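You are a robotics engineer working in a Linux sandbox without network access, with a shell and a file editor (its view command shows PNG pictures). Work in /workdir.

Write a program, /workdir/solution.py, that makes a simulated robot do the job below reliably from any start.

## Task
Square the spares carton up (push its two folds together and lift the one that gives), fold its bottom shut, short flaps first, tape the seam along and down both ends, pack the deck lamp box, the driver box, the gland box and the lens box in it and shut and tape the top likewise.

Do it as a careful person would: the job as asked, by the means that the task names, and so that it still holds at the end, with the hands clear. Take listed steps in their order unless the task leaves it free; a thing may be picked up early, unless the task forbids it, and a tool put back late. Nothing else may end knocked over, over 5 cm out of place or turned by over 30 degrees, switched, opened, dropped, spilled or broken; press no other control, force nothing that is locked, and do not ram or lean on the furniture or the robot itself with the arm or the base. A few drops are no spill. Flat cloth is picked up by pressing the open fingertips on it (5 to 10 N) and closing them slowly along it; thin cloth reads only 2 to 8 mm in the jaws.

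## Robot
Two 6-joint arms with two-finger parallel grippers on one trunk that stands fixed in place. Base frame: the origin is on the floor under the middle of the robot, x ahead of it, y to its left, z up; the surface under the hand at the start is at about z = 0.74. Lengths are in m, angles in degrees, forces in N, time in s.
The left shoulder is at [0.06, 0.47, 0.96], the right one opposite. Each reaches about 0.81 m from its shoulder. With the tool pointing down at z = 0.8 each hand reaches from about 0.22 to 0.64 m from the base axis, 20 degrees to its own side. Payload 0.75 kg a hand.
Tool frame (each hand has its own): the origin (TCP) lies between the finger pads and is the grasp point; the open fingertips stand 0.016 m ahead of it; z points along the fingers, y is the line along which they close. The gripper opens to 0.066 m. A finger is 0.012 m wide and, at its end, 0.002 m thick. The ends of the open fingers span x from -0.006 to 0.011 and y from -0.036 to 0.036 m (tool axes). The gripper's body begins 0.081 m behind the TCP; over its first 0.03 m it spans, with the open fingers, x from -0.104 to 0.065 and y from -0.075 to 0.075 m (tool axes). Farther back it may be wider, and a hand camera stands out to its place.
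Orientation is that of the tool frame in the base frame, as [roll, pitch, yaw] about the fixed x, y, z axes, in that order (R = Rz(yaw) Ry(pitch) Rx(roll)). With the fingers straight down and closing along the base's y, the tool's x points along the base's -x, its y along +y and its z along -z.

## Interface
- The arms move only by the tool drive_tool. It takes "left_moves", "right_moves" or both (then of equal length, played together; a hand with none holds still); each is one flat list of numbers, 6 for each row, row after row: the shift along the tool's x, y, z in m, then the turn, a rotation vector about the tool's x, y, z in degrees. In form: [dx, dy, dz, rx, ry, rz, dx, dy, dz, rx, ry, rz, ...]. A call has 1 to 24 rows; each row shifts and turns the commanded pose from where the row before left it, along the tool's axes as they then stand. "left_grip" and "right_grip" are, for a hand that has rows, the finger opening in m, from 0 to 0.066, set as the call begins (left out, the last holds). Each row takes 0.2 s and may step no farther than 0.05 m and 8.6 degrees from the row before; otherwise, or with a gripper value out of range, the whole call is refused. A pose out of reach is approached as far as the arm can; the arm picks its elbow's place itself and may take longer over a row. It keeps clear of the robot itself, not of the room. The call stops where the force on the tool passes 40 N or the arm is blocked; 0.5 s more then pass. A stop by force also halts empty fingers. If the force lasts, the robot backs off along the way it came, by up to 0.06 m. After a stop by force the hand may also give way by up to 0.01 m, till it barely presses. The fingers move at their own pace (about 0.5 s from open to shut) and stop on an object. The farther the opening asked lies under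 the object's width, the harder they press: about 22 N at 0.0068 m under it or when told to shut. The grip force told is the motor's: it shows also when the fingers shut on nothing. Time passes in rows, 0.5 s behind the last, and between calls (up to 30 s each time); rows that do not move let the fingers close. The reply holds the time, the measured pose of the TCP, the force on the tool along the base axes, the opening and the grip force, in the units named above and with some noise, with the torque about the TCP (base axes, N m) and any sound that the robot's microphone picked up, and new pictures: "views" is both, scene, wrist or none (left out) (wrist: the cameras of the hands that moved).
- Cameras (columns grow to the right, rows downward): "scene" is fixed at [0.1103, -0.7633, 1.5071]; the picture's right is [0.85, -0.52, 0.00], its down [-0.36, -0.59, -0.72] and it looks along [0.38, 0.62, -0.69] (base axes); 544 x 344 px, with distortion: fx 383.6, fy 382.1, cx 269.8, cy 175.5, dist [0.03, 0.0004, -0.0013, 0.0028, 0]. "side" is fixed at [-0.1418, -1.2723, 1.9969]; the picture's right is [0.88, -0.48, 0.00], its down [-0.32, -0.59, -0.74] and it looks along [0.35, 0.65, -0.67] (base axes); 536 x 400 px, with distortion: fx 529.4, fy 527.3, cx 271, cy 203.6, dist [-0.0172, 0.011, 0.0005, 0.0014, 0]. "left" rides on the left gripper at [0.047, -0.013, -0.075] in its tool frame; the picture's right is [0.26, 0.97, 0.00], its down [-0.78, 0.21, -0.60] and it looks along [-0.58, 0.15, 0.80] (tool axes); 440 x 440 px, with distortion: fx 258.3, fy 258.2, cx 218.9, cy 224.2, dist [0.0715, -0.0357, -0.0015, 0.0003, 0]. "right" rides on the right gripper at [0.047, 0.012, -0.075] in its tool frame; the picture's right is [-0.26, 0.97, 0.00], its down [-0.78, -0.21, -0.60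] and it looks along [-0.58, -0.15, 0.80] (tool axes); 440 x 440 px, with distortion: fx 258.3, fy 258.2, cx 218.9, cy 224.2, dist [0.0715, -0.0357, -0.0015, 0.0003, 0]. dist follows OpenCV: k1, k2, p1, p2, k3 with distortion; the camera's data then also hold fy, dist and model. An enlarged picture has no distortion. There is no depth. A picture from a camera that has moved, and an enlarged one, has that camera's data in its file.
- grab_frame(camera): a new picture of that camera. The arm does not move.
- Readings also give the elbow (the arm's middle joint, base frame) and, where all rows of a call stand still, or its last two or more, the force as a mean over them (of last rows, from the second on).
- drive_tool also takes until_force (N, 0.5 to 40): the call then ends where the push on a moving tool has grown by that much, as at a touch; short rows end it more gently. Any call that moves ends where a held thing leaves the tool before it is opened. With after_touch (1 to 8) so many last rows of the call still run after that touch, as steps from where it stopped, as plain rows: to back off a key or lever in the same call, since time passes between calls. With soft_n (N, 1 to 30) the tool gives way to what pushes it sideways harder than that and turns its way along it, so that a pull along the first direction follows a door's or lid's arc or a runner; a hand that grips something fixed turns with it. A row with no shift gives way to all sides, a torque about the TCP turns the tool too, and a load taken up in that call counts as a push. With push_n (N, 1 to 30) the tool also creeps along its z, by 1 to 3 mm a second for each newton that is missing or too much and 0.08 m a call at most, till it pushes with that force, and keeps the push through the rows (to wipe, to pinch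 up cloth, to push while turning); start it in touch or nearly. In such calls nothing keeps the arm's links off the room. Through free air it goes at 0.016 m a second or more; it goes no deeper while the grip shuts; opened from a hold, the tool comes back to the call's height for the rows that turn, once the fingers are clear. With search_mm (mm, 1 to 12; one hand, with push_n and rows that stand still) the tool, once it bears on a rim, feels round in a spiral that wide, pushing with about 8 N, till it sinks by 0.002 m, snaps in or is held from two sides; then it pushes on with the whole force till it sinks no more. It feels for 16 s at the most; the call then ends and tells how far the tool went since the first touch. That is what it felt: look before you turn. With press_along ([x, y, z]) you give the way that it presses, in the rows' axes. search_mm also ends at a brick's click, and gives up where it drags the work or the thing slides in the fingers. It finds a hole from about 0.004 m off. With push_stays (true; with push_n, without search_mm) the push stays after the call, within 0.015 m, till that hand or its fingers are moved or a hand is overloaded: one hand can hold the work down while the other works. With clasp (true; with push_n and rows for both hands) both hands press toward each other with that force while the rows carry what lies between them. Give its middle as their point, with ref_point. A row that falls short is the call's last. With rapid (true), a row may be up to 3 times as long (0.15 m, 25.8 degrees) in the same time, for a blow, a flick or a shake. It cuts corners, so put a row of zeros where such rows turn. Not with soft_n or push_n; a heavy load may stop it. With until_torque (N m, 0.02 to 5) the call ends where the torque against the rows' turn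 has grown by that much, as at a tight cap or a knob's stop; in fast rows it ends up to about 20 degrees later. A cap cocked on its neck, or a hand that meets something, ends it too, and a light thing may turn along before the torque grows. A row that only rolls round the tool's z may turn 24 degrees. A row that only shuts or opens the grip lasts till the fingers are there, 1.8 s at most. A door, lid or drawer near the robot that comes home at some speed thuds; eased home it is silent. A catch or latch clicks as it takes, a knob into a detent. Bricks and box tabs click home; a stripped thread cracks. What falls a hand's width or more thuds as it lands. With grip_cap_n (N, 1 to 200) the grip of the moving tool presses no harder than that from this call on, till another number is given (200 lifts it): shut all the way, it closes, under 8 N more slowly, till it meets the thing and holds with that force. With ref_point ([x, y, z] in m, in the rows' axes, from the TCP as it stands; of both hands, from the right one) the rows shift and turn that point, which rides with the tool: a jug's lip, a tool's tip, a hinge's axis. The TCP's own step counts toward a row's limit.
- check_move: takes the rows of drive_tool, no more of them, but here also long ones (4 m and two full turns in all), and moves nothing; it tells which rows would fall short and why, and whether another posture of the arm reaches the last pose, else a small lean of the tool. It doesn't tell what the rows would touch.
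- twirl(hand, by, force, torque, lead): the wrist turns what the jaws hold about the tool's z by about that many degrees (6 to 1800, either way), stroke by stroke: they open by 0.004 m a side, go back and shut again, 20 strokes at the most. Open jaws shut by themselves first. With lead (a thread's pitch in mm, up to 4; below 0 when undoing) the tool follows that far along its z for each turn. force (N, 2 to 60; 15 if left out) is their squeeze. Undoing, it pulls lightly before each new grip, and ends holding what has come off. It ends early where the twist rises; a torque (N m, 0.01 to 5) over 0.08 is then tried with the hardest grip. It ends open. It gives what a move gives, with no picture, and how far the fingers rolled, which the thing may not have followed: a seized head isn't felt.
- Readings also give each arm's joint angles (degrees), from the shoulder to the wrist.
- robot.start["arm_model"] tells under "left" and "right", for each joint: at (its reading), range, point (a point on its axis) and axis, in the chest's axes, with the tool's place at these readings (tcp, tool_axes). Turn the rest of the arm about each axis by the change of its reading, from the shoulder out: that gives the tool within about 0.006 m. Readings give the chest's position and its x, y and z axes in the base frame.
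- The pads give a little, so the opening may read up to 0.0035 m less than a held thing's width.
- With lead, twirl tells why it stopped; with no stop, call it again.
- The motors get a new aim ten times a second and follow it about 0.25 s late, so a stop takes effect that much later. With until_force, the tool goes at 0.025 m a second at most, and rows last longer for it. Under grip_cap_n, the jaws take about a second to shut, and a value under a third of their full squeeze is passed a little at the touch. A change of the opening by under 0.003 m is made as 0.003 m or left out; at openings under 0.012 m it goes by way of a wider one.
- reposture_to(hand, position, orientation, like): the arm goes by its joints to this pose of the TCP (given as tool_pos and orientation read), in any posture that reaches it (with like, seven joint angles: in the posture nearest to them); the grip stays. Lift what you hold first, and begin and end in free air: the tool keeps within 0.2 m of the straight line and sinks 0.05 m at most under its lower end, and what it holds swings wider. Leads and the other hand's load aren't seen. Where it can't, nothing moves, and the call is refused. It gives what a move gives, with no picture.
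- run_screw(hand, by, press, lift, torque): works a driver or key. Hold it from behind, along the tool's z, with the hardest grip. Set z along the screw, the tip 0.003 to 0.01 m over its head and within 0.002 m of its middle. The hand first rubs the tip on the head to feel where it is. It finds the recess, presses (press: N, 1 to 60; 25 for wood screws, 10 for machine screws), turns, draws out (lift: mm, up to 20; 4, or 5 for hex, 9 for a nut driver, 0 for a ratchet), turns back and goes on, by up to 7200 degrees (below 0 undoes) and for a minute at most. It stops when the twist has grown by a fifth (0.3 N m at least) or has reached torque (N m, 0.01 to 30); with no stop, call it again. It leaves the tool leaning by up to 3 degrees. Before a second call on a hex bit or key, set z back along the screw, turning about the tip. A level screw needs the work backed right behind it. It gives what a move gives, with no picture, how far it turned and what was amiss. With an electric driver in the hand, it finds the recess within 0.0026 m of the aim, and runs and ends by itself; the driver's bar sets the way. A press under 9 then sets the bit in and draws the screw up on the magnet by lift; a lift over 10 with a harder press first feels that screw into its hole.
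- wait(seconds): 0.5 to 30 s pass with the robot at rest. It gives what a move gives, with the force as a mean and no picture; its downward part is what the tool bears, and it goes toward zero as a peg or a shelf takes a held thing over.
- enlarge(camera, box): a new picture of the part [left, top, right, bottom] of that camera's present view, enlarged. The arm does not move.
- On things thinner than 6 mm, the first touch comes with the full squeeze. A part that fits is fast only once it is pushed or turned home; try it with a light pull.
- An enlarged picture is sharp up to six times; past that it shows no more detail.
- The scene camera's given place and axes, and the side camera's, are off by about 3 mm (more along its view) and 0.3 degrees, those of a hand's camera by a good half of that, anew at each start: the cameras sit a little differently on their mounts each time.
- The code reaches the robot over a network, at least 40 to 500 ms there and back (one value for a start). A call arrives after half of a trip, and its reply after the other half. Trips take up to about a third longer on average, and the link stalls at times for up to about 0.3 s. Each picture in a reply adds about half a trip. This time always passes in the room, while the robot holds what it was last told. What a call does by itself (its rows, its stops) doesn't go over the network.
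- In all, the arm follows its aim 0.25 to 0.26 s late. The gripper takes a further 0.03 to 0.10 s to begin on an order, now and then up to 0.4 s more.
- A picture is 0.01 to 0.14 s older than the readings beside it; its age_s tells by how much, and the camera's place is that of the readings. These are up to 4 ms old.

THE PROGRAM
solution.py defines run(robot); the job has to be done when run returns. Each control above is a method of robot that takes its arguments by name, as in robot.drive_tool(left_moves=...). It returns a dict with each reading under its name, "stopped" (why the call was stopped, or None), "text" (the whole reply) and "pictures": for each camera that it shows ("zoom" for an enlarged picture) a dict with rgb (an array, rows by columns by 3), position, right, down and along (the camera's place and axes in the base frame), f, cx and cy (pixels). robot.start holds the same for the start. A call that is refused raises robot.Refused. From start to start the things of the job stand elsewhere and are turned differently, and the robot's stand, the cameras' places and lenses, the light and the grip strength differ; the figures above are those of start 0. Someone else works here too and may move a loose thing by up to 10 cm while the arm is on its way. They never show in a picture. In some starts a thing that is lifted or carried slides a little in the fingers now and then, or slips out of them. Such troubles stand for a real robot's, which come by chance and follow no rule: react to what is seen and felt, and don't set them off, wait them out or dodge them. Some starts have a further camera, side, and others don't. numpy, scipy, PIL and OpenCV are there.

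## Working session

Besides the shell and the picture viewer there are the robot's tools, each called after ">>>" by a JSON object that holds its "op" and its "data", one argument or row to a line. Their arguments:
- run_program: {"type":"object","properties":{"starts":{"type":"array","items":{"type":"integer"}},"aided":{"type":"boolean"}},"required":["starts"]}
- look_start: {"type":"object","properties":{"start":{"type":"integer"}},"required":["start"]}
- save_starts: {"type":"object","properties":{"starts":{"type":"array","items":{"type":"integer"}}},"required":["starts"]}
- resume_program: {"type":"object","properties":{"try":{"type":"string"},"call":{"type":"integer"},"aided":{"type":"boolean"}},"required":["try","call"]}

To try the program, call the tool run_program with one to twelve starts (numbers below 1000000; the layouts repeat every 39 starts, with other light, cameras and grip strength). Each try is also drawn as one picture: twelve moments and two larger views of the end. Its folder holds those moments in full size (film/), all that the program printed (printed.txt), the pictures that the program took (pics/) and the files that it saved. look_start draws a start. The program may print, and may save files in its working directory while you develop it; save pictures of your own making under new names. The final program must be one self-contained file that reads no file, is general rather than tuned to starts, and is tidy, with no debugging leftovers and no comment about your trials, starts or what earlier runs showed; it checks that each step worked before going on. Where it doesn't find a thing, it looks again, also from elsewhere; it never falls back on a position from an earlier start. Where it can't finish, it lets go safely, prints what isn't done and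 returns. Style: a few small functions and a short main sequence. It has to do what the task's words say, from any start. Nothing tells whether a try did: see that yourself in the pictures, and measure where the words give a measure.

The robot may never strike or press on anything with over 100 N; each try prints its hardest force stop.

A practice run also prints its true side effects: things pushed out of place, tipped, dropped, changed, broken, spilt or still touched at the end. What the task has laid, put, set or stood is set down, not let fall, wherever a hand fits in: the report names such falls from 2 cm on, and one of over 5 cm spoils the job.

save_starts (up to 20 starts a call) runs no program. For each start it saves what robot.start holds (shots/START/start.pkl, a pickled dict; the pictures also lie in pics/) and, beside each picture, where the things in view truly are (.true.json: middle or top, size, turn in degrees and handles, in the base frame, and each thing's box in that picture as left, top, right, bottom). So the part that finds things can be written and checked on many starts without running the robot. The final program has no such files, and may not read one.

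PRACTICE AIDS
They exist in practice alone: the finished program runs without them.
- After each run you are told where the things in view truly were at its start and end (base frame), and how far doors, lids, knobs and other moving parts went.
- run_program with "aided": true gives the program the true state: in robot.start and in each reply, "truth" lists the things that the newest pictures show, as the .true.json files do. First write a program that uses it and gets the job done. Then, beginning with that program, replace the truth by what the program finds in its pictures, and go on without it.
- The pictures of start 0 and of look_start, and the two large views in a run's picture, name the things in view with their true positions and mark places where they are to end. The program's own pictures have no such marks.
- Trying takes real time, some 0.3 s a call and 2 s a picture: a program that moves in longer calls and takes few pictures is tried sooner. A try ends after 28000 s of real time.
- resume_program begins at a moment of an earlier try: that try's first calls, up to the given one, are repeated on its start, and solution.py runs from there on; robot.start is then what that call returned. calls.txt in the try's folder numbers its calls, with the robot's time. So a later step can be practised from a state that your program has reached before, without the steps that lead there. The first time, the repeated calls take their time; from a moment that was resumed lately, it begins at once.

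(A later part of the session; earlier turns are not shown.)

```bash
cd /workdir; cat dev/old_steps.py
```

```text
BOXES={'deck lamp box':(0.052,0.052,0.042),'driver box':(0.075,0.046,0.030),'gland box':(0.066,0.050,0.032),'lens box':(0.088,0.044,0.026)}
WORK=vec(0.37,-0.03,TABLE)
def see_box(b,n):
    t=b.T[n]; return vec(*t['centre'][:2],TABLE),t['yaw']+(90 if n=='gland box' else 0)
def see_flat(b):
    t=b.T['spares carton']; return vec(*t['centre'][:2],TABLE),t['yaw']+90
def begin(b):
    b.quiet=True; p=calibrate(b); b.quiet=False
    c,yaw=see_flat(b); log('flat err',mm(p[:2]-c[:2]),round(p[2]-yaw,1))
    for h in HANDS: log(h,b.arms[h].errors[:6].round(1),mm(b.arms[h].errors[6:]))
def box_grasp(n,p,yaw):
    for tilt in (0,10,20,30,38):
        best=[]
        for k in range(0,360,90 if n=='deck lamp box' else 180):
            g=tips(p+Z*(0.006+0.008*sin(tilt)),aim(yaw+k,90-tilt))
            if stretch('left',g)<0.585: best.append((abs(wrap(yaw+k-azimuth(p-SHOULDER['left']))),g,tilt))
        if best: return min(best,key=lambda x:x[0])[1:]
def park_boxes(b):
    for n in sorted(BOXES,key=lambda n:-see_box(b,n)[0][1]):
        p,yaw=see_box(b,n)
        if p[1]>0.25: continue
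        g=box_grasp(n,p,yaw)
        if g is None: log('far',n); continue
        g,tilt=g
        others=[see_box(b,m)[0] for m in BOXES if m!=n]
        x=next(x for x in np.arange(0.29,0.62,0.01) if all(norm(vec(x,0.28,TABLE)-o)>0.083 for o in others))
        put=tips(vec(x,0.28,TABLE+0.007+0.008*sin(tilt)),aim(-90,90-tilt))
        b.travel('left',up(g,0.09),g,up(g,0.09),up(put,0.09),put)
        b.move(left=g,step=0.025); b.settle(left=g)
        b.grip(left=0.0)
        b.move(left=[up(g,0.09),up(put,0.09),up(put,0.02),put]); b.settle(left=put)
        b.grip(left=OPEN)
        b.move(left=up(put,0.1))
    b.move(left=(vec(0.35,0.22,0.95),aim(-60,70)))
def drag_flat(b):
    c,yaw=see_flat(b); u=heading(yaw+90)
    R=aim(yaw+70,70); d=WORK-c
    g=tips(c-0.03*u+Z*0.012,R)
    b.travel('right',up(g,0.08),g,moved(g,d))
    b.move(right=up(g,0.01)); b.move(right=up(g,-0.008),step=0.01)
    b.shift(right=d,step=0.02)
    b.shift(right=Z*0.1)
def square(b):
    c,yaw=see_flat(b); u=heading(yaw+90); f=heading(yaw)
    def hook(point,side):
        R=spin(-u*side)@aim(yaw+90,88,-45)
        return tips(point+0.033*R[:,1]*np.sign(R[:,1]@u)+0.006*R[:,0],R)
    def arc(a,side,ahead=0,down=0): return hook(c-0.02*f-u*(0.112-ahead+0.15*cos(a))+Z*(0.15*sin(a)+0.002-down),side)
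    def stop(el,back=0,high=0): return tips(c+(0.111+back)*u+Z*high,aim(yaw-90,el))
    L=stop(72,0.024); R=arc(0,28,-0.021,0.002)
    b.travel('right',up(R,0.1),R,arc(90,12),arc(135,12)); b.travel('left',up(L,0.1),L)
    b.move(left=up(L,0.015),right=up(R,0.015))
    b.move(left=up(L,-0.003),right=up(R,-0.005),step=0.007)
    l=b.at('left')[0][2]-L[0][2]+0.001; r=b.at('right')[0][2]-R[0][2]+0.001
    b.move(left=up(L,l),right=up(R,r))
    b.move(left=stop(72,0,l),right=up(arc(0,28,0,0.002),r),step=0.01)
    b.move(right=up(arc(0,28,0.018,0.002),r),step=0.01)
    b.move(right=[up(arc(a,28,k,0.002),r) for a,k in ((4,0.018),(7,0.018),(10,0.017))],step=0.01)
    b.move(right=[up(arc(a,28,k,0.002),r) for a,k in ((15,0.015),(20,0.013),(30,0.01),(40,0.008),(50,0.007))],step=0.01)
    b.move(right=[up(arc(*k),r) for k in ((60,24,0.006,0.002),(70,18,0.005,0.005),(80,12,0.004,0.01),(88,12,0.002,0.016))],left=[stop(e,0,l+0.001*i) for i,e in ((1,62),(2,54),(3,48),(4,45))],step=0.01)

    b.move(left=[moved(b.goal('left'),0.03*u+Z*0.01),moved(b.goal('left'),0.13*u+Z*0.15)])
    b.move(right=[up(arc(a,12,0.002,0.016),r) for a in (100,110)],step=0.01)
    b.move(right=[up(arc(a,12,0.002,0.016),r) for a in (120,130)],step=0.01)
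    b.move(right=[up(arc(a,12,0.002,0.014),r) for a in (135,)],step=0.01)
    b.call('wait',seconds=3)
    b.move(right=[up(arc(a,12,0,0.008),r) for a in (125,115,105,95)]+[arc(85,12,0,-0.01),arc(80,12,0,-0.05)],step=0.01)
    b.call('wait',seconds=3)
def clasp_poses(M,yaw,turn,gap,pitch,lift=0):
    u=heading(yaw+90); Q=spin(u*turn)
    return {h:tips(M-MIRROR[h]*u*gap/2+Z*lift,Q@aim(yaw+90*MIRROR[h],pitch)) for h in HANDS}
def both(L): return {h:[p[h] for p in L] for h in HANDS}
def stand_up(b):
    t=b.T['spares carton']; yaw=t['yaw']+90; c=vec(*t['centre'][:2],TABLE); u=heading(yaw+90); f=heading(yaw)
    c=c-u*0.095*cos(b.T['right wall']['now'])
    M=c+Z*0.095; G=0.2
    pre=clasp_poses(M,yaw,-90,0.28,15,0.12); wide=clasp_poses(M,yaw,-90,0.26,15); shut=clasp_poses(M,yaw,-90,G,15)
    lifted=[clasp_poses(M,yaw,t,G,15,l) for t,l in ((-90,0.03),(-75,0.06),(-60,0.08),(-45,0.08),(-30,0.08),(-15,0.07),(0,0.05))]
    down=clasp_poses(M,yaw,0,G,15,0.033); free=clasp_poses(M,yaw,0,0.27,15,0.033)
    for h in ('right','left'):
        b.move(**{h:up(b.goal(h),0.03)}); b.travel(h,pre[h],wide[h],*[p[h] for p in lifted],down[h],free[h])
    b.move(**wide); b.move(**clasp_poses(M,yaw,-90,0.226,15),step=0.01); b.move(**shut,step=0.006)
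    b.move(**both(lifted[:1]),step=0.02)
    b.move(**both(lifted[1:]),step=0.02,turn=5)
    b.zoom('a','side',M,0.3)
    b.move(**down,step=0.01); b.move(**free,step=0.01)
    b.zoom('b','side',M,0.3)
    for k,v in b.T.items():
        if 'carton' in k or 'wall' in k: log(k,v['centre'])
TOP=0.179
def see_standing(b):
    l,r=vec(*b.T['left wall']['centre']),vec(*b.T['right wall']['centre'])
    return vec(*(l+r)[:2]/2,TABLE),azimuth(l-r)
def short_path(h,c,az,roll,r=0.042):
    d=heading(az)*MIRROR[h]; H=c-d*0.112+Z*0.173
    def P(a,el,off=0,r=r): return tips(H+r*(Z*cos(a)+d*sin(a))+(0.005+off)*(Z*sin(a)-d*cos(a)),aim(azimuth(d),el,roll))
    return [up(P(0,50,0.03),0.06),P(0,50,0.02,0.055),P(0,50,0,0.055),P(25,50,0,0.052),P(50,55,0,0.048),P(75,62,0,0.045),P(100,68),P(120,72),P(136,75),P(110,72),P(85,72),P(80,72,0.1)]
def long_path(h,c,az,side,station,el0=45,roll=0,el1=60):
    t=heading(az); d=-side*heading(az-90); H=c-d*0.076+Z*0.177+t*station
    def P(a,el,off=0,r=0.055): return tips(H+r*(Z*cos(a)+d*sin(a))+(0.005+off)*(Z*sin(a)-d*cos(a)),aim(azimuth(d),el,roll))
    return [up(P(0,el0,0.03),0.06),P(0,el0,0.02)]+[P(a,el0+(el1-el0)*a/90) for a in (0,22,45,68,90)]
def gun_axes(az,phi):
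    t=heading(az); hd=Z*cos(phi)+t*sin(phi); tr=t*cos(phi)-Z*sin(phi)
    return np.column_stack([-hd,-tr,np.cross(hd,tr)])
ROLLER=vec(0.1415,-0.05,0); GRIP=(vec(-0.045,-0.018,-0.005),aim(0,100,180))
def gun_pose(P,az,phi,grip=GRIP):
    G=gun_axes(az,phi); return P+G@(grip[0]-ROLLER),G@grip[1]
AZ=120; SPOT=vec(0.36,-0.08,TABLE)
def yaw_tmp(b):
    M0=vec(0.365,-0.033,0.835); M=SPOT+Z*0.095
    b.move(**both([clasp_poses(M0,7,0,0.2,15,0.05),clasp_poses(M,AZ-90,0,0.2,22,0.05),clasp_poses(M,AZ-90,0,0.2,22,0.033)]),step=0.015,turn=4)
    b.move(**clasp_poses(M,AZ-90,0,0.27,22,0.033),step=0.01)
    b.move(**clasp_poses(M,AZ-90,0,0.3,40,0.25))
def short_flaps(b):
    b.zoom('a','side',SPOT+Z*0.15,0.3)
    c,az=see_standing(b); log(c,az)
    P={h:short_path(h,c,az,55) for h in HANDS}
    b.grip(left=0,right=0)
    for h in HANDS: b.travel(h,*P[h])
    for i,j in ((1,3),(3,5),(5,7),(7,9)): b.move(**{h:P[h][i:j] for h in HANDS},step=0.012,turn=4)
    b.zoom('b','side',SPOT+Z*0.15,0.25)
    b.move(**{h:P[h][9:11] for h in HANDS},step=0.008,turn=4)
    b.move(**{h:P[h][11:] for h in HANDS})
    b.zoom('c','side',SPOT+Z*0.15,0.25)
def yaw_tmp(b):
    M0=vec(0.365,-0.033,0.835); M=SPOT+Z*0.095
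    b.move(**clasp_poses(M0,7,0,0.21,15,0.033))
    b.move(**clasp_poses(M0,7,0,0.21,15,0.05))
    for k in (0.2,0.4,0.6,0.8,1):
        b.move(**clasp_poses(M0+(M-M0)*k,7+23*k,0,0.21,15+7*k,0.05),step=0.015,turn=4)
    b.move(**clasp_poses(M,AZ-90,0,0.21,22,0.033),step=0.015,turn=4)
    b.move(**clasp_poses(M,AZ-90,0,0.27,22,0.033),step=0.01)
    b.move(**clasp_poses(M,AZ-90,0,0.3,22,0.2))
def rise_tmp(b):
    b.shift(left=Z*0.16,right=Z*0.16)
def short_flaps(b):
    c,az=see_standing(b); log(c,az)
    P={h:short_path(h,c,az,55) for h in HANDS}
    b.grip(left=0,right=0)
    for h in HANDS: b.travel(h,*P[h])
    for i,j in ((1,3),(3,4),(4,5),(5,6),(6,7),(7,9)): b.move(**{h:P[h][i:j] for h in HANDS},step=0.008,turn=4)
    b.zoom('b','side',SPOT+Z*0.15,0.25)
    b.move(**{h:P[h][9:11] for h in HANDS},step=0.008,turn=4)
    b.move(**{h:P[h][11:] for h in HANDS})
    b.zoom('c','side',SPOT+Z*0.15,0.25)
def long_path(h,c,az,station,r=0.055,skew=20,el=40):
    side=-MIRROR[h]; t=heading(az); d=-side*heading(az-90); H=c-d*0.076+Z*0.177+t*station
    R=aim(az+180-skew,el,90) if h=='left' else aim(az-90+25,55,0)
    def P(a,off=0): return tips(H+r*(Z*cos(a)+d*sin(a))+(0.005+off)*(Z*sin(a)-d*cos(a)),R)
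    return [up(P(0,0.03),0.07),P(0,0.02)]+[P(a) for a in (0,15,30,45,60,75,92)]+[P(70),P(45),up(P(30,0.02),0.06)]
def long_flaps(b):
    c,az=see_standing(b); log(c,az)
    P={h:long_path(h,c,az,-MIRROR[h]*0.03) for h in HANDS}
    for h in HANDS: b.travel(h,*P[h])
    for i,j in ((1,3),(3,4),(4,5),(5,6),(6,7),(7,9)): b.move(**{h:P[h][i:j] for h in HANDS},step=0.008,turn=4)
    b.zoom('b','side',SPOT+Z*0.15,0.25)
    b.move(**{h:P[h][9:11] for h in HANDS},step=0.008,turn=4)
    b.move(**{h:P[h][11:] for h in HANDS})
    b.zoom('c','side',SPOT+Z*0.15,0.25)
def set_test(b):
    c,az=see_standing(b); b.quiet=True
    def P(h,a,el,off=0,r=0.042):
        d=heading(az)*MIRROR[h]; H=c-d*0.112+Z*0.173
        return tips(H+r*(Z*cos(a)+d*sin(a))+(0.005+off)*(Z*sin(a)-d*cos(a)),aim(azimuth(d),el,55))
    def go(*L,**k): b.move(**{h:[P(h,*l) for l in L] for h in HANDS},**k)
    go((60,70,0.01))
    for deep,el,hold in ((136,75,0.5),(136,75,3),(136,75,10),(136,75,30),(150,82,0.5),(150,82,5),(165,88,0.5),(165,88,5)):
        go((80,70),(110,72),(deep,el),step=0.012); b.call('wait',seconds=hold)
        go((110,72),(85,70),(60,70,0.01),step=0.012); b.call('wait',seconds=1)
def jam_test(b):
    c,az=see_standing(b); log(c,az)
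    b.shift(left=Z*0.1,right=Z*0.1)
    P={h:long_path(h,c,az,0) for h in HANDS}
    for h in HANDS: b.travel(h,*P[h])
    for i,j in ((1,3),(3,4),(4,5),(5,6),(6,7),(7,9)):
        b.move(**{h:P[h][i:j] for h in HANDS},step=0.008,turn=4)
        if norm(b.force('left'))>20: return
    b.zoom('b','side',SPOT+Z*0.15,0.25)
    b.call('wait',seconds=3)
    b.move(**{h:P[h][9:11] for h in HANDS},step=0.008,turn=4)
    b.move(**{h:P[h][11:] for h in HANDS})
    b.zoom('c','side',SPOT+Z*0.15,0.25)
def turn_tmp(b):
    c,az=see_standing(b); M0=c+Z*0.128; M=SPOT+Z*0.128
    b.shift(left=Z*0.12,right=Z*0.12); b.grip(left=OPEN,right=OPEN)
    path=[clasp_poses(M0+(M-M0)*k,az-90+(AZ-az)*k,0,0.208,25,0.001) for k in (0,0.25,0.5,0.75,1)]
    pre=clasp_poses(M0,az-90,0,0.28,25,0.15)
    for h in HANDS: b.travel(h,pre[h],*[p[h] for p in path])
    b.move(**clasp_poses(M0,az-90,0,0.27,25)); b.move(**path[0],step=0.01)
    b.move(**both(path[1:]),step=0.015,turn=4)
    b.move(**clasp_poses(M,AZ-90,0,0.27,25),step=0.01)
    b.move(**clasp_poses(M,AZ-90,0,0.29,25,0.18))
    b.grip(left=0,right=0)
def long_flaps(b):
    c,az=see_standing(b); log(c,az)
    P={h:long_path(h,c,az,0) for h in HANDS}
    for h in HANDS: b.travel(h,*P[h])
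    for i,j in ((1,3),(3,4),(4,5),(5,6),(6,7),(7,9)):
        b.move(**{h:P[h][i:j] for h in HANDS},step=0.008,turn=4)
        if norm(b.force('left'))>22: return
    b.zoom('b','side',SPOT+Z*0.15,0.25)
    b.call('wait',seconds=4)
    b.move(**{h:P[h][9:11] for h in HANDS},step=0.008,turn=4)
    b.move(**{h:P[h][11:] for h in HANDS})
    b.zoom('c','side',SPOT+Z*0.15,0.25)
def long_path(h,c,az,station=0,skew=20,el=45):
    side=-MIRROR[h]; t=heading(az); d=-side*heading(az-90); H=c-d*0.076+Z*0.177+t*station
    R=aim(az+180-skew,el,90) if h=='left' else aim(az-skew-10,el+10,90)
    def P(a,off=0,r=0.048): return tips(H+r*(Z*cos(a)+d*sin(a))+(0.005+off)*(Z*sin(a)-d*cos(a)),R)
    return [up(P(0,0.035),0.07),P(0,0.03)]+[P(a,o) for a,o in ((0,0.005),(15,0),(30,-0.003),(45,-0.005),(60,-0.006),(75,-0.008),(90,-0.01))]+[P(70),P(45),up(P(30,0.02),0.06)]
def long_flaps(b):
    c,az=see_standing(b); log(c,az)
    P={h:long_path(h,c,az,0) for h in HANDS}
    for h in HANDS: b.travel(h,*P[h])
    for i,j in ((1,3),(3,4),(4,5),(5,6),(6,7),(7,9)):
        b.move(**{h:P[h][i:j] for h in HANDS},step=0.008,turn=4)
        if norm(b.force('left'))>22: return
    b.zoom('b','side',SPOT+Z*0.15,0.25)
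    b.call('wait',seconds=4)
    b.move(**{h:P[h][9:11] for h in HANDS},step=0.008,turn=4)
    b.move(**{h:P[h][11:] for h in HANDS})
    b.zoom('c','side',SPOT+Z*0.15,0.25)
def long_path(h,c,az,station=0,skew=20,el=45):
    side=-MIRROR[h]; t=heading(az); d=-side*heading(az-90); H=c-d*0.076+Z*0.177+t*station
    R=aim(az+180-skew,el,90) if h=='left' else aim(az-skew,el+10,90)
    def P(a,off=0,r=0.052): return tips(H+r*(Z*cos(a)+d*sin(a))+(0.007+off)*(Z*sin(a)-d*cos(a)),R)
    return [up(P(0,0.03),0.07),P(0,0.025)]+[P(a,o) for a,o in ((0,0),(12,0),(25,0),(40,0),(55,0),(72,0),(88,0))]+[P(70),P(45),up(P(30,0.02),0.06)]
def long_flaps(b):
    c,az=see_standing(b); log(c,az)
    P={h:long_path(h,c,az,0) for h in HANDS}
    for h in HANDS: b.travel(h,*P[h])
    b.move(**{h:P[h][1] for h in HANDS})
    log(b.follow(**{h:P[h][2:9] for h in HANDS}))
    b.zoom('b','side',SPOT+Z*0.15,0.25)
    b.call('wait',seconds=3)
    b.move(**{h:P[h][9:11] for h in HANDS},step=0.008,turn=4)
    b.move(**{h:P[h][11:] for h in HANDS})
def gun_frame(b):
    t=b.T['red tape gun']; return vec(*t['centre']),spin(Z*t['yaw'])
def take_gun(b):
    p,G=gun_frame(b); g=(p+G@GRIP[0],G@GRIP[1]); b.mem['gun']=g
    c,az=see_standing(b); t=heading(az)
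    work=[gun_pose(c+t*a+Z*(TOP+z),az,phi) for a,z,phi in ((-0.16,0.0,-45),(-0.125,-0.05,-45),(-0.125,0.012,-45),(-0.1,0.012,0),(0.1,0.012,30),(0.125,0.012,60),(0.125,-0.05,60),(0.125,-0.06,35))]
    b.grip(right=OPEN)
    b.travel('right',up(g,0.1),g,up(g,0.15),*work)
    b.move(right=g,step=0.02); b.settle(right=g)
    b.grip(right=0)
    b.arms['right'].load=(0.43,GRIP[1].T@(vec(0.02,0,0)-GRIP[0]))
    b.move(right=up(g,0.03),step=0.01); log(b.T['red tape gun'])
    b.move(right=up(g,0.2),step=0.02); log(b.T['red tape gun'])
    b.move(right=work[0],step=0.02,turn=5); log(b.T['red tape gun'])
    b.zoom('c','side',c-t*0.15+Z*0.2,0.25); b.snap('d','right')
def gun_truth(b,prior=None):
    t=b.T['red tape gun']; c=vec(*t['centre']); hp=vec(*t['handles'][0])
    G0=b.mem.get('G',spin(Z*t['yaw'])) if prior is None else prior
    def res(w):
        G=spin(w)@G0
        return np.r_[(c+G@vec(-0.0935,-0.017,0)-hp)/0.0007,(np.degrees(np.arccos(np.clip(G[2,2],-1,1)))-t['tilt'])/0.4,wrap(azimuth(G[:,0])-t['yaw'])*np.hypot(*G[:2,0])/0.4,w/60]
    G=spin(least_squares(res,np.ones(3)).x)@G0
    return c,G
def held(b,quiet=False):
    p,R=b.at('right'); c,G=gun_truth(b,R@b.mem['grip'][1].T)
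    g=(G.T@(p-c),G.T@R); b.mem['grip']=g; z=g[1][:,2]
    if not quiet: log('   grip at',mm(g[0]),'el %.0f side %.0f roll %.0f'%(np.degrees(np.arctan2(-z[2],z[0])),np.degrees(np.arcsin(z[1])),np.degrees(np.arcsin(g[1][2,1]))),'roller',mm(c+G@ROLLER),'w %.1f'%(b.width('right')*1e3),b.reading['right_gripper_force'],b.reading['right_ft_torque'])
    return g
def grip_test(b):
    p,G=gun_frame(b); grip=(vec(-0.085,-0.018,-0.003),aim(0,60,0)); b.mem['grip']=grip
    g=(p+G@grip[0],G@grip[1]); yaw=azimuth(G[:,0])
    H=lambda el,side=0:(p+Z*0.3+heading(yaw)*0.0,spin(heading(yaw)*side)@aim(yaw,el))
    b.travel('right',up(g,0.1),g,H(90))
    b.move(right=g,step=0.02); b.settle(right=g)
    b.grip(right=0); held(b)
    b.arms['right'].load=(0.43,vec(0,0,0.11))
    b.move(right=up(g,0.03),step=0.01); held(b)
    b.move(right=up(g,0.12),step=0.02); held(b)
    b.move(right=H(60),step=0.02); held(b)
    b.move(right=H(90),step=0.02); held(b)
    b.zoom('a','side',H(90)[0]-Z*0.08,0.25); b.snap('b','right')
    for el in (110,130,90):
        b.move(right=H(el),step=0.02); held(b)
    for side in (-45,-80,0,45,0):
        b.move(right=H(90,side),step=0.02); held(b)
    b.zoom('c','side',H(90)[0]-Z*0.08,0.25)
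def gun_grip(x,el,roll,z=-0.012): return tips(vec(x,-0.018,z),aim(0,el,roll))
def grip_el(g): return np.degrees(np.arctan2(-g[1][2,2],g[1][0,2]))
def take_gun(b):
    p,G=gun_frame(b); grip=gun_grip(-0.04,95,180,-0.024); g=(p+G@grip[0],G@grip[1]); b.mem['gun']=g; b.mem['grip']=grip
    c,az=see_standing(b); t=heading(az)
    work=[gun_pose(c+t*a+Z*(TOP+z),az,phi,grip) for a,z,phi in ((-0.2,0.0,0),(-0.125,-0.05,-25),(-0.125,0.012,-25),(-0.1,0.012,0),(0.1,0.012,30),(0.125,0.012,55),(0.125,-0.05,55),(0.125,-0.06,35))]
    b.travel('right',up(g,0.1),g,up(g,0.2),*work)
    b.move(right=g,step=0.02); b.settle(right=g)
    b.grip(right=0); held(b)
    b.arms['right'].load=(0.43,grip[1].T@(vec(0.02,0,0)-grip[0]))
    b.move(right=up(g,0.03),step=0.01); held(b)
    b.move(right=up(g,0.2),step=0.02); held(b)
    b.move(right=work[0],step=0.02,turn=5); held(b)
    for extra in (15,25,35,45):
        b.move(right=gun_pose(c-t*0.2+Z*TOP,az,0,gun_grip(-0.04,95+extra,180,-0.024)))
        if grip_el(held(b))>88: break
    b.move(right=gun_pose(c-t*0.2+Z*TOP,az,0,b.mem['grip'])); held(b)
def hold_pose(c,az,station,z): return tips(c+heading(az)*station+Z*(TOP+z),aim(az+180,45))
def hold(b):
    c,az=see_standing(b)
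    b.grip(left=OPEN); b.travel('left',hold_pose(c,az,0.07,0.1),hold_pose(c,az,0.07,0))
    b.move(left=hold_pose(c,az,0.07,0.05)); 
    log(b.follow(left=[hold_pose(c,az,0.07,z) for z in (0.035,0.02,0.008,0.002)]))
    b.shift(left=-Z*0.005)
    b.zoom('a','side',c-heading(az)*0.1+Z*0.2,0.25); b.snap('b','right'); b.snap('c','left')
def bring_gun(b):
    c,az=see_standing(b); t=heading(az); grip=b.mem['grip']
    work=[gun_pose(c+t*a+Z*(TOP+z),az,phi,grip) for a,z,phi in ((-0.2,0.02,0),(-0.125,-0.05,-25),(-0.125,0.012,-25),(-0.1,0.012,0),(0.1,0.012,30),(0.125,0.012,55),(0.125,-0.05,55),(0.125,-0.06,35))]
    b.travel('right',*work); held(b)
    b.move(right=gun_pose(c-t*0.2+Z*TOP,az,0,b.mem['grip'])); held(b)
def hold(b):
    c,az=see_standing(b); b.quiet=True
    b.grip(left=OPEN); b.travel('left',hold_pose(c,az,0.07,0.1),hold_pose(c,az,0.07,0))
    b.move(left=hold_pose(c,az,0.07,0.05)); 
    b.follow(left=[hold_pose(c,az,0.07,z) for z in (0.035,0.02,0.008,0.002)]); b.quiet=False
    b.shift(left=-Z*0.005)
def tape_test(b):
    c,az=see_standing(b); t=heading(az)
    def go(a,z,phi,**k): b.move(right=gun_pose(c+t*a+Z*(TOP+z),az,phi,b.mem['grip']),**{'step':0.008,'turn':4,**k})
    go(-0.15,-0.055,-25,step=0.02); held(b); b.zoom('a','side',c-t*0.12+Z*0.2,0.16)
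    go(-0.12,-0.055,-25); held(b,1)
    go(-0.114,-0.055,-25); held(b,1)
    go(-0.114,-0.02,-25); held(b,1); b.zoom('b','side',c-t*0.12+Z*0.2,0.16)
    go(-0.114,0.0,-20); go(-0.108,0.008,-10); go(-0.09,0.004,0); held(b,1)
    go(-0.05,0.004,5);  go(0,0.004,15); held(b); b.zoom('c','side',c-t*0.05+Z*0.2,0.16)
def by_joints(b,hand,q,turn=7):
    arm=b.arms[hand]; q0=arm.q; n=int(np.abs(q-q0).max()/turn)+1; rows=[]
    for k in range(1,n+1):
        qq=q0+(q-q0)*k/n; sent=arm.command(forward(hand,qq),qq) if 0 else arm.command(moved(forward(hand,qq),0*Z),qq)
        for p in blend(arm.sent,sent,steps_between(arm.sent,sent,0.049,8.5)): rows.append(arm.row_to(p))
    for i in range(0,len(rows),24):
        r=b.call('drive_tool',**{hand+'_moves':[v for row in rows[i:i+24] for v in row]}); b.tell([hand]); log(joints_in(r,hand),arm.q)
def bring_gun(b):
    c,az=see_standing(b); t=heading(az); grip=b.mem['grip']
    work=[gun_pose(c+t*a+Z*(TOP+z),az,phi,grip) for a,z,phi in ((-0.2,0.02,0),(-0.125,-0.05,-25),(-0.125,0.012,-25),(-0.1,0.012,0),(0.1,0.012,30),(0.125,0.012,55),(0.125,-0.05,55),(0.125,-0.06,35))]
    q=best_posture('right',work)[1]; log(q,b.arms['right'].q)
    b.move(right=up(b.goal('right'),0.1))
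    by_joints(b,'right',q); held(b)
    b.move(right=gun_pose(c-t*0.2+Z*TOP,az,0,b.mem['grip'])); held(b)
def roller(b):
    p,R=b.at('right'); c,G=gun_truth(b,R@b.mem['grip'][1].T); C,az=see_standing(b); t=heading(az); d=c+G@ROLLER-C
    hd=-G[:,0]
    log('      roller s %.0f side %.0f z %.0f phi %.0f'%(d@t*1e3,d@heading(az-90)*1e3,(d[2]-TOP)*1e3,np.degrees(np.arctan2(hd@t,hd[2]))),'F',mm(vec(b.force('right')@t,b.force('right')[2])/1e3))
def tape_test(b):
    c,az=see_standing(b); t=heading(az); b.quiet=True
    def go(a,z,phi,**k): b.move(right=gun_pose(c+t*a+Z*(TOP+z),az,phi,b.mem['grip']),**{'step':0.008,'turn':4,**k}); _log.write("go %d %g %g %g"%(b.n,*new)); roller(b)
    for phi in (-25,-45):
        go(-0.15,-0.055,phi,step=0.02); held(b)
        go(-0.125,-0.055,phi)
        go(-0.115,-0.055,phi)
        go(-0.105,-0.055,phi)
        go(-0.095,-0.055,phi)
        go(-0.095,-0.02,phi); b.zoom('a' if phi==-25 else 'b','scene',c-t*0.12+Z*0.15,0.12)
        go(-0.125,-0.02,phi)
    b.zoom('c','scene',c-t*0.12+Z*0.15,0.12)
def side_hold(c,az,z,s=0.04,side=0.058): return tips(c+heading(az)*s+heading(az-90)*side+Z*(TOP+z),aim(az+180-50,45,0))
def tape_a(b):
    c,az=see_standing(b); t=heading(az); b.quiet=True
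    def go(a,z,phi,**k): b.move(right=gun_pose(c+t*a+Z*(TOP+z),az,phi,b.mem['grip']),**{'step':0.008,'turn':4,**k}); _log.write("go %d %g %g %g"%(b.n,*new)); roller(b)
    go(-0.15,-0.05,-45,step=0.02); held(b)
    go(-0.103,-0.05,-45); go(-0.103,0.0,-40); go(-0.108,0.006,-20); go(-0.09,0.002,0); go(-0.01,0.002,0)
    b.zoom('a','scene',c-t*0.08+Z*0.15,0.16)
    b.quiet=False
    b.move(left=[up(b.goal('left'),0.04),side_hold(c,az,0.04,0.07,0.07),side_hold(c,az,0.02)],grips={'left':0.0})
    b.move(left=side_hold(c,az,-0.02),step=0.01)
    b.zoom('b','side',c+Z*0.2,0.2)
def tape_b(b):
    c,az=see_standing(b); t=heading(az); b.quiet=True
    def go(a,z,phi,**k): b.move(right=gun_pose(c+t*a+Z*(TOP+z),az,phi,b.mem['grip']),**{'step':0.008,'turn':4,**k}); _log.write("go %d %g %g %g"%(b.n,*new)); roller(b)
    go(0.06,0.002,15); go(0.105,0.002,30); go(0.122,0.004,45); go(0.128,-0.008,55); go(0.112,-0.02,62); go(0.104,-0.035,65); go(0.104,-0.07,65)
    b.zoom('c','side',c+t*0.12+Z*0.2,0.2)
def tape_c(b):
    c,az=see_standing(b); t=heading(az); b.quiet=True
    def go(a,z,phi,**k): b.move(right=gun_pose(c+t*a+Z*(TOP+z),az,phi,b.mem['grip']),**{'step':0.008,'turn':4,**k}); _log.write("go %d %g %g %g"%(b.n,*new)); roller(b)
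    go(0.104,-0.068,52); go(0.106,-0.066,42); go(0.108,-0.064,34); go(0.112,-0.06,26)
    b.zoom('d','side',c+t*0.12+Z*0.2,0.2)
    go(0.135,-0.06,26); go(0.16,-0.06,26)
    b.zoom('e','side',c+t*0.12+Z*0.2,0.2)
def roller(b):
    p,R=b.at('right'); G0=R@b.mem['grip'][1].T; c,G=gun_truth(b,G0); C,az=see_standing(b); t=heading(az); d=c+G@ROLLER-C
    e=p+G0@(ROLLER-b.mem['grip'][0])-C
    ph=lambda G:np.degrees(np.arctan2(-G[:,0]@t,-G[2,0]))
    log('      roller s %.0f side %.0f z %.0f phi %.0f | read s %.0f z %.0f phi %.0f w %.1f'%(d@t*1e3,d@heading(az-90)*1e3,(d[2]-TOP)*1e3,ph(G),e@t*1e3,(e[2]-TOP)*1e3,ph(G0),b.width('right')*1e3),'F',mm(vec(b.force('right')@t,b.force('right')[2])/1e3),'T %.2f'%(vec(*b.reading['right_ft_torque'])@heading(az+90)))
def goer(b):
    c,az=see_standing(b); t=heading(az); b.quiet=True
    def go(a,z,phi,**k): b.move(right=gun_pose(c+t*a+Z*(TOP+z),az,phi,b.mem['grip']),**{'step':0.008,'turn':4,**k}); _log.write("go %d %g %g %g"%(b.n,*new)); roller(b)
    return c,az,t,go
def cut_test(b):
    c,az,t,go=goer(b)
    go(-0.02,0.008,0); go(-0.01,0.008,0)
    for phi in (20,35,45,55,65,75): go(-0.01,0.008,phi)
    b.zoom('a','scene',c+Z*0.2,0.14)
    go(-0.01,0.006,0); go(0.05,0.006,0)
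    b.zoom('b','scene',c+Z*0.2,0.14)
    for phi in (-15,-25,-35,-45,-55,-65): go(0.05,0.008,phi)
    go(0.06,0.04,-50)
    b.zoom('c','scene',c+Z*0.2,0.14)
def goer(b):
    c,az=see_standing(b); t=heading(az); b.quiet=True; last=[None]
    def go(a,z,phi,**k):
        new=vec(a,z,phi); old=new if last[0] is None else last[0]; n=int(abs(new[2]-old[2])/4)+1; last[0]=new
        L=[old+(new-old)*(i+1)/n for i in range(n)]
        b.move(right=[gun_pose(c+t*a+Z*(TOP+z),az,phi,b.mem['grip']) for a,z,phi in L],**{'step':0.008,'turn':4.5,**k}); _log.write("go %d %g %g %g"%(b.n,*new)); roller(b)
    return c,az,t,go
def tape_a(b):
    c,az,t,go=goer(b)
    go(-0.15,-0.05,-50,step=0.02); held(b)
    go(-0.108,-0.05,-50); go(-0.108,-0.02,-50); go(-0.108,0.0,-50); go(-0.108,0.012,-50); go(-0.108,0.024,-45); go(-0.108,0.02,-10); go(-0.10,0.012,25); go(-0.09,0.006,30); go(-0.06,0.006,30)
    b.zoom('a','scene',c+Z*0.2-t*0.05,0.14)
def cut_test(b):
    c,az,t,go=goer(b)
    go(-0.03,0.006,30); go(-0.03,0.03,30); go(-0.01,0.03,30)
    b.zoom('b','scene',c+Z*0.2-t*0.05,0.14)
    for phi in (15,0,-15,-30): go(-0.01,0.03,phi)
    go(0.0,0.03,-30); go(0.01,0.03,-30)
    b.zoom('c','scene',c+Z*0.2-t*0.05,0.14)
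def cut_test(b):
    c,az,t,go=goer(b)
    go(0.01,0.03,-30); go(0.01,0.03,30)
    for z in (0.04,0.05,0.06,0.08,0.1,0.13): 
        go(0.01,z,30)
        if z==0.06: b.zoom('a','scene',c+Z*0.2-t*0.05,0.14)
    b.zoom('b','scene',c+Z*0.25-t*0.05,0.2)
    go(0.01,0.13,0); go(0.01,0.13,-40)
    b.zoom('c','scene',c+Z*0.25-t*0.05,0.2)
def tape_b(b):
    c,az,t,go=goer(b)
    go(-0.06,0.006,30); go(-0.06,0.005,-5); go(-0.03,0.005,-5); go(0.0,0.005,-5)
    b.quiet=False
    b.move(left=[up(b.goal('left'),0.04),side_hold(c,az,0.04,0.07,0.07),side_hold(c,az,0.02)],grips={'left':0.0})
    b.move(left=side_hold(c,az,-0.02),step=0.01); b.quiet=True
    go(0.035,0.005,-5); go(0.07,0.005,-5); go(0.105,0.005,0); go(0.11,0.006,45); go(0.13,0.002,60); go(0.134,-0.012,70); go(0.108,-0.016,72); go(0.108,-0.035,72); go(0.108,-0.06,72)
    go(0.112,-0.06,45); go(0.15,-0.05,45)
    b.zoom('a','side',c+t*0.1+Z*0.2,0.2)
    go(0.2,0.0,45); go(0.2,0.05,30)
    b.move(left=up(b.goal('left'),0.06)); b.shift(left=vec(0,0.15,0.05))
    b.zoom('b','side',c+Z*0.15,0.17); b.zoom('c','scene',c+Z*0.15,0.17)
```

```bash
cd /workdir; cat dev/dbg.py dev/lab.py dev/body.py dev/mk.sh dev/lg.sh dev/sh.sh
```

```text
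# ---- DEV
import glob, json, pickle, copy, os, sys, traceback
np.set_printoptions(precision=3,suppress=True,linewidth=170)
_log=open('log.txt','w')
def log(*a):
    _log.write(' '.join(str(x) for x in a)+'\n'); _log.flush()
def truth(r):
    return {t['name'].replace('spares carton ',''):t for t in r.get('truth',[])}
def state(r):
    T=truth(r); o=[]
    for k,v in sorted(T.items()):
        if 'now' in v and abs(v['now'])>2 and k!='back wall' and not (k=='left wall' and 'right wall' in T): o.append('%s %.0f'%(''.join(w[0] for w in k.split()),v['now']))
    c=T.get('spares carton')
    return '| '+' '.join(o)+(' c%s y%d t%d'%(str(c['centre']).replace(' ',''),c['yaw'],c['tilt']) if c else '')
def mm(v): return str(np.round(np.array(v)*1e3).astype(int).tolist()).replace(' ','')
class Dev(Rig):
    quiet=False
    def __init__(s,robot):
        super().__init__(robot); s.hist=[]; s.T={}; s.mem={}; s.n=0; s.used=[]
        r=s.reading
        if r['t']>0:
            best=None
            for f in sorted(glob.glob('../*/hist.pkl'))[::-1][:60]:
                for e in pickle.load(open(f,'rb')):
                    d=abs(e['t']-r['t'])*0.01+sum(np.abs(np.array(r[h+'_tool_pos'])-e[h]).sum() for h in HANDS)
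                    if best is None or d<=best[0]+1e-9 and (f==best[2] or d<best[0]-1e-9): best=(d,e,f)
            e=best[1]; log('resumed %.4f'%best[0],best[2],'call',e['n']); s.mem=e['mem']; s.T=e['T']; s.n=e['n']
            for h in HANDS: s.arms[h].__dict__.update(e['arms'][h])
        s.note()
    def note(s):
        r=s.reading; s.T.update(truth(r))
        s.hist.append(copy.deepcopy(dict(t=r['t'],n=s.n,left=r['left_tool_pos'],right=r['right_tool_pos'],used=s.used,q={h:np.delete(r[h+'_joint angles'],2) for h in HANDS},F={h:r[h+'_ft_force']+r[h+'_ft_torque'] for h in HANDS},arms={h:s.arms[h].__dict__ for h in HANDS},mem=s.mem,T=s.T)))
    def flush(s): pickle.dump(s.hist,open('hist.pkl','wb'))
    def call(s,name,**k):
        r=super().call(name,**k); s.n+=1; s.T.update(truth(r))
        for l in r['text'].split('\n'):
            if 'reach' in l or 'sound' in l or 'hear' in l: log('   !',l)
        if name=='wait': s.note(); log('#%d wait'%s.n,state(r))
        return r
    def tell(s,hands,what=''):
        r=s.reading; s.used=list(hands); s.note()
        if not s.quiet or r['stopped']: log('#%d%s'%(s.n,what),*['%s%s e%s F%s%s'%(h[0].upper(),mm(s.at(h)[0]),mm(s.at(h)[0]-s.goal(h)[0]),mm(s.force(h)/1e3),'' if s.width(h)>0.065 else ' w%.0f'%(s.width(h)*1e3)) for h in hands],(r['stopped'] or '')[:75],state(r))
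    def move(s,**k):
        for h in HANDS:
            if h in k:
                m=leeway(h,[s.goal(h)]+(k[h] if isinstance(k[h],list) else [k[h]]),s.arms[h].q)
                if m<2: log('   ! leeway',h,m)
        ok=super().move(**k); s.tell([h for h in HANDS if h in k]); return ok
    def reposture(s,hand,*poses):
        m=best_posture(hand,poses)[0]
        super().reposture(hand,*poses); s.tell([hand],' jump(%d)'%m)
    def look(s,camera):
        r=s.robot.grab_frame(camera=camera); s.T.update(truth(r)); s.n+=1
        v=View(r['pictures'][camera]); q=None
        if camera in HANDS: q=joints_in(s.reading,camera); v.mount(camera,q); v.correct(s.arms[camera].errors)
        pickle.dump(dict(cam=camera,pic=r['pictures'][camera],q=q,errors=None if q is None else s.arms[camera].errors,T=s.T,n=s.n,mem=s.mem),open('look%03d.pkl'%s.n,'wb'))
        return v
    def sv(s,n,r,c='zoom'):
        p=r['pictures'][c]
        cv2.imwrite(n+'.png', p['rgb'][:,:,::-1])
        json.dump({k:(v.tolist() if hasattr(v,'tolist') else v) for k,v in p.items() if k!='rgb'},open(n+'.json','w'))
    def snap(s,n,cam):
        r=s.robot.grab_frame(camera=cam); s.n+=1; s.sv(n,r,cam); s.T.update(truth(r)); return r
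    def zoom(s,n,cam,P,half=0.2):
        c=s.mem.get(cam) if cam in ('scene','side') else None
        if c is None:
            c=s.robot.grab_frame(camera=cam)['pictures'][cam]; s.n+=1
            if cam in ('scene','side'): s.mem[cam]={**c,'rgb':np.zeros(c['rgb'].shape[:2]+(0,))}
        d=np.array(P,float)-c['position']; z=d@c['along']
        u,v=c['cx']+c['f']*(d@c['right'])/z, c['cy']+c['f']*(d@c['down'])/z
        H,W=c['rgb'].shape[:2]; half=min(half*c['f']/norm(d),W/2); hh=half*H/W
        u=min(max(u,half),W-half); v=min(max(v,hh),H-hh)
        r=s.robot.enlarge(camera=cam,box=[int(u-half),int(v-hh),int(u+half),int(v+hh)]); s.n+=1; s.sv(n,r); s.T.update(truth(r)); return r
def stages(robot,*fs):
    b=Dev(robot)
    try:
        for f in fs:
            log('==',f.__name__,'after call',b.n,'t',b.reading['t']); f(b); b.note(); b.flush()
    except Exception: log(traceback.format_exc()[-700:])
    b.flush()
import sys,pickle,json,glob
exec(open('/workdir/dev/core.py').read()); exec(open('/workdir/dev/sight.py').read()); exec(open('/workdir/dev/survey.py').read()); sys.path.insert(0,'/workdir/dev'); from lay import things
np.set_printoptions(precision=3,suppress=True,linewidth=170)
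def draw(view,panels,col=(0,255,0),im=None):
    if im is None: im=np.clip(view.rgb[:,:,::-1],0,255).astype(np.uint8).copy()
    u,v=view.pixels(edge_points(panels,40)[0])
    for a,b in zip(u,v):
        if 0<=a<im.shape[1]-1 and 0<=b<im.shape[0]-1: im[int(round(b)),int(round(a))]=col
    return im
def sheet(ims,cols,sc=1,f='/workdir/pics/t.png'):
    ims=[cv2.resize(i,None,fx=sc,fy=sc,interpolation=cv2.INTER_AREA) for i in ims]
    H=max(i.shape[0] for i in ims);W=max(i.shape[1] for i in ims)
    ims=[cv2.copyMakeBorder(i,0,H-i.shape[0],0,W-i.shape[1],0) for i in ims]
    while len(ims)%cols: ims.append(ims[0]*0)
    cv2.imwrite(f,np.vstack([np.hstack(ims[i:i+cols]) for i in range(0,len(ims),cols)]))
# offline collision shapes (tool frame boxes: xlo,xhi,ylo,yhi,zlo,zhi)
def hand_boxes(w=0.066):
    B=[(-0.017,0.022,-0.076,0.076,-0.10,-0.076),(0.04,0.064,-0.024,0.024,-0.096,-0.072),(0.02,0.045,-0.012,0.012,-0.105,-0.092),
       (-0.11,-0.062,-0.022,0.022,-0.135,-0.098),(-0.07,-0.02,-0.018,0.018,-0.14,-0.115),(-0.032,0.032,-0.033,0.033,-0.17,-0.10),(-0.034,0.034,-0.04,0.04,-0.235,-0.17)]
    for s in (1,-1):
        for z0,z1,x0,x1,th in ((0.0,0.016,-0.006,0.011,0.005),(-0.025,0.0,-0.013,0.02,0.012),(-0.076,-0.025,-0.024,0.031,0.026)):
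            B.append((x0,x1,*sorted((s*w/2,s*(w/2+th))),z0,z1))
    return B
def box_points(b,n=0.006):
    g=[np.linspace(b[2*i],b[2*i+1],int((b[2*i+1]-b[2*i])/n)+2) for i in range(3)]
    P=np.stack(np.meshgrid(*g,indexing='ij'),-1); m=np.ones(P.shape[:3],bool); m[1:-1,1:-1,1:-1]=False
    return P[m]
def hand_points(w=0.066,n=0.006): return np.vstack([box_points(b,n) for b in hand_boxes(w)])
def draw_boxes(im,view,pose,B,col=(0,255,0)):
    for b in B:
        C=np.array([[b[i],b[2+j],b[4+k]] for i in (0,1) for j in (0,1) for k in (0,1)])@pose[1].T+pose[0]
        u,v=view.pixels(C)
        for i in range(8):
            for d in (1,2,4):
                if not i&d: cv2.line(im,(int(u[i]),int(v[i])),(int(u[i+d]),int(v[i+d])),col,1,cv2.LINE_AA)
def load_pic(f):
    d=json.load(open(f+'.json')); im=cv2.imread(f+'.png'); d['rgb']=im[:,:,::-1]; return View(d),im
#!/bin/bash
cd /workdir; (cat dev/core.py dev/sight.py dev/survey.py dev/steps.py dev/dbg.py; cat) > solution.py; python3 -m py_compile solution.py
#!/bin/bash
cd /workdir; d=$(ls -d runs/* | tail -1); echo $d; cat $d/log.txt | awk -F"|" '{if(NF>1 && $2==p) print $1; else print; if(NF>1)p=$2}'; tail -n 5 $d/printed.txt
#!/bin/bash
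cd /workdir; rm -f pics/t.png; d=$(ls -d runs/* | tail -1); c=$1; s=$2; shift; shift; f=""; for n in "$@"; do [ -f $d/$n.png ] && f="$f $d/$n.png"; done; python3 dev/grid.py $c $s $f
```

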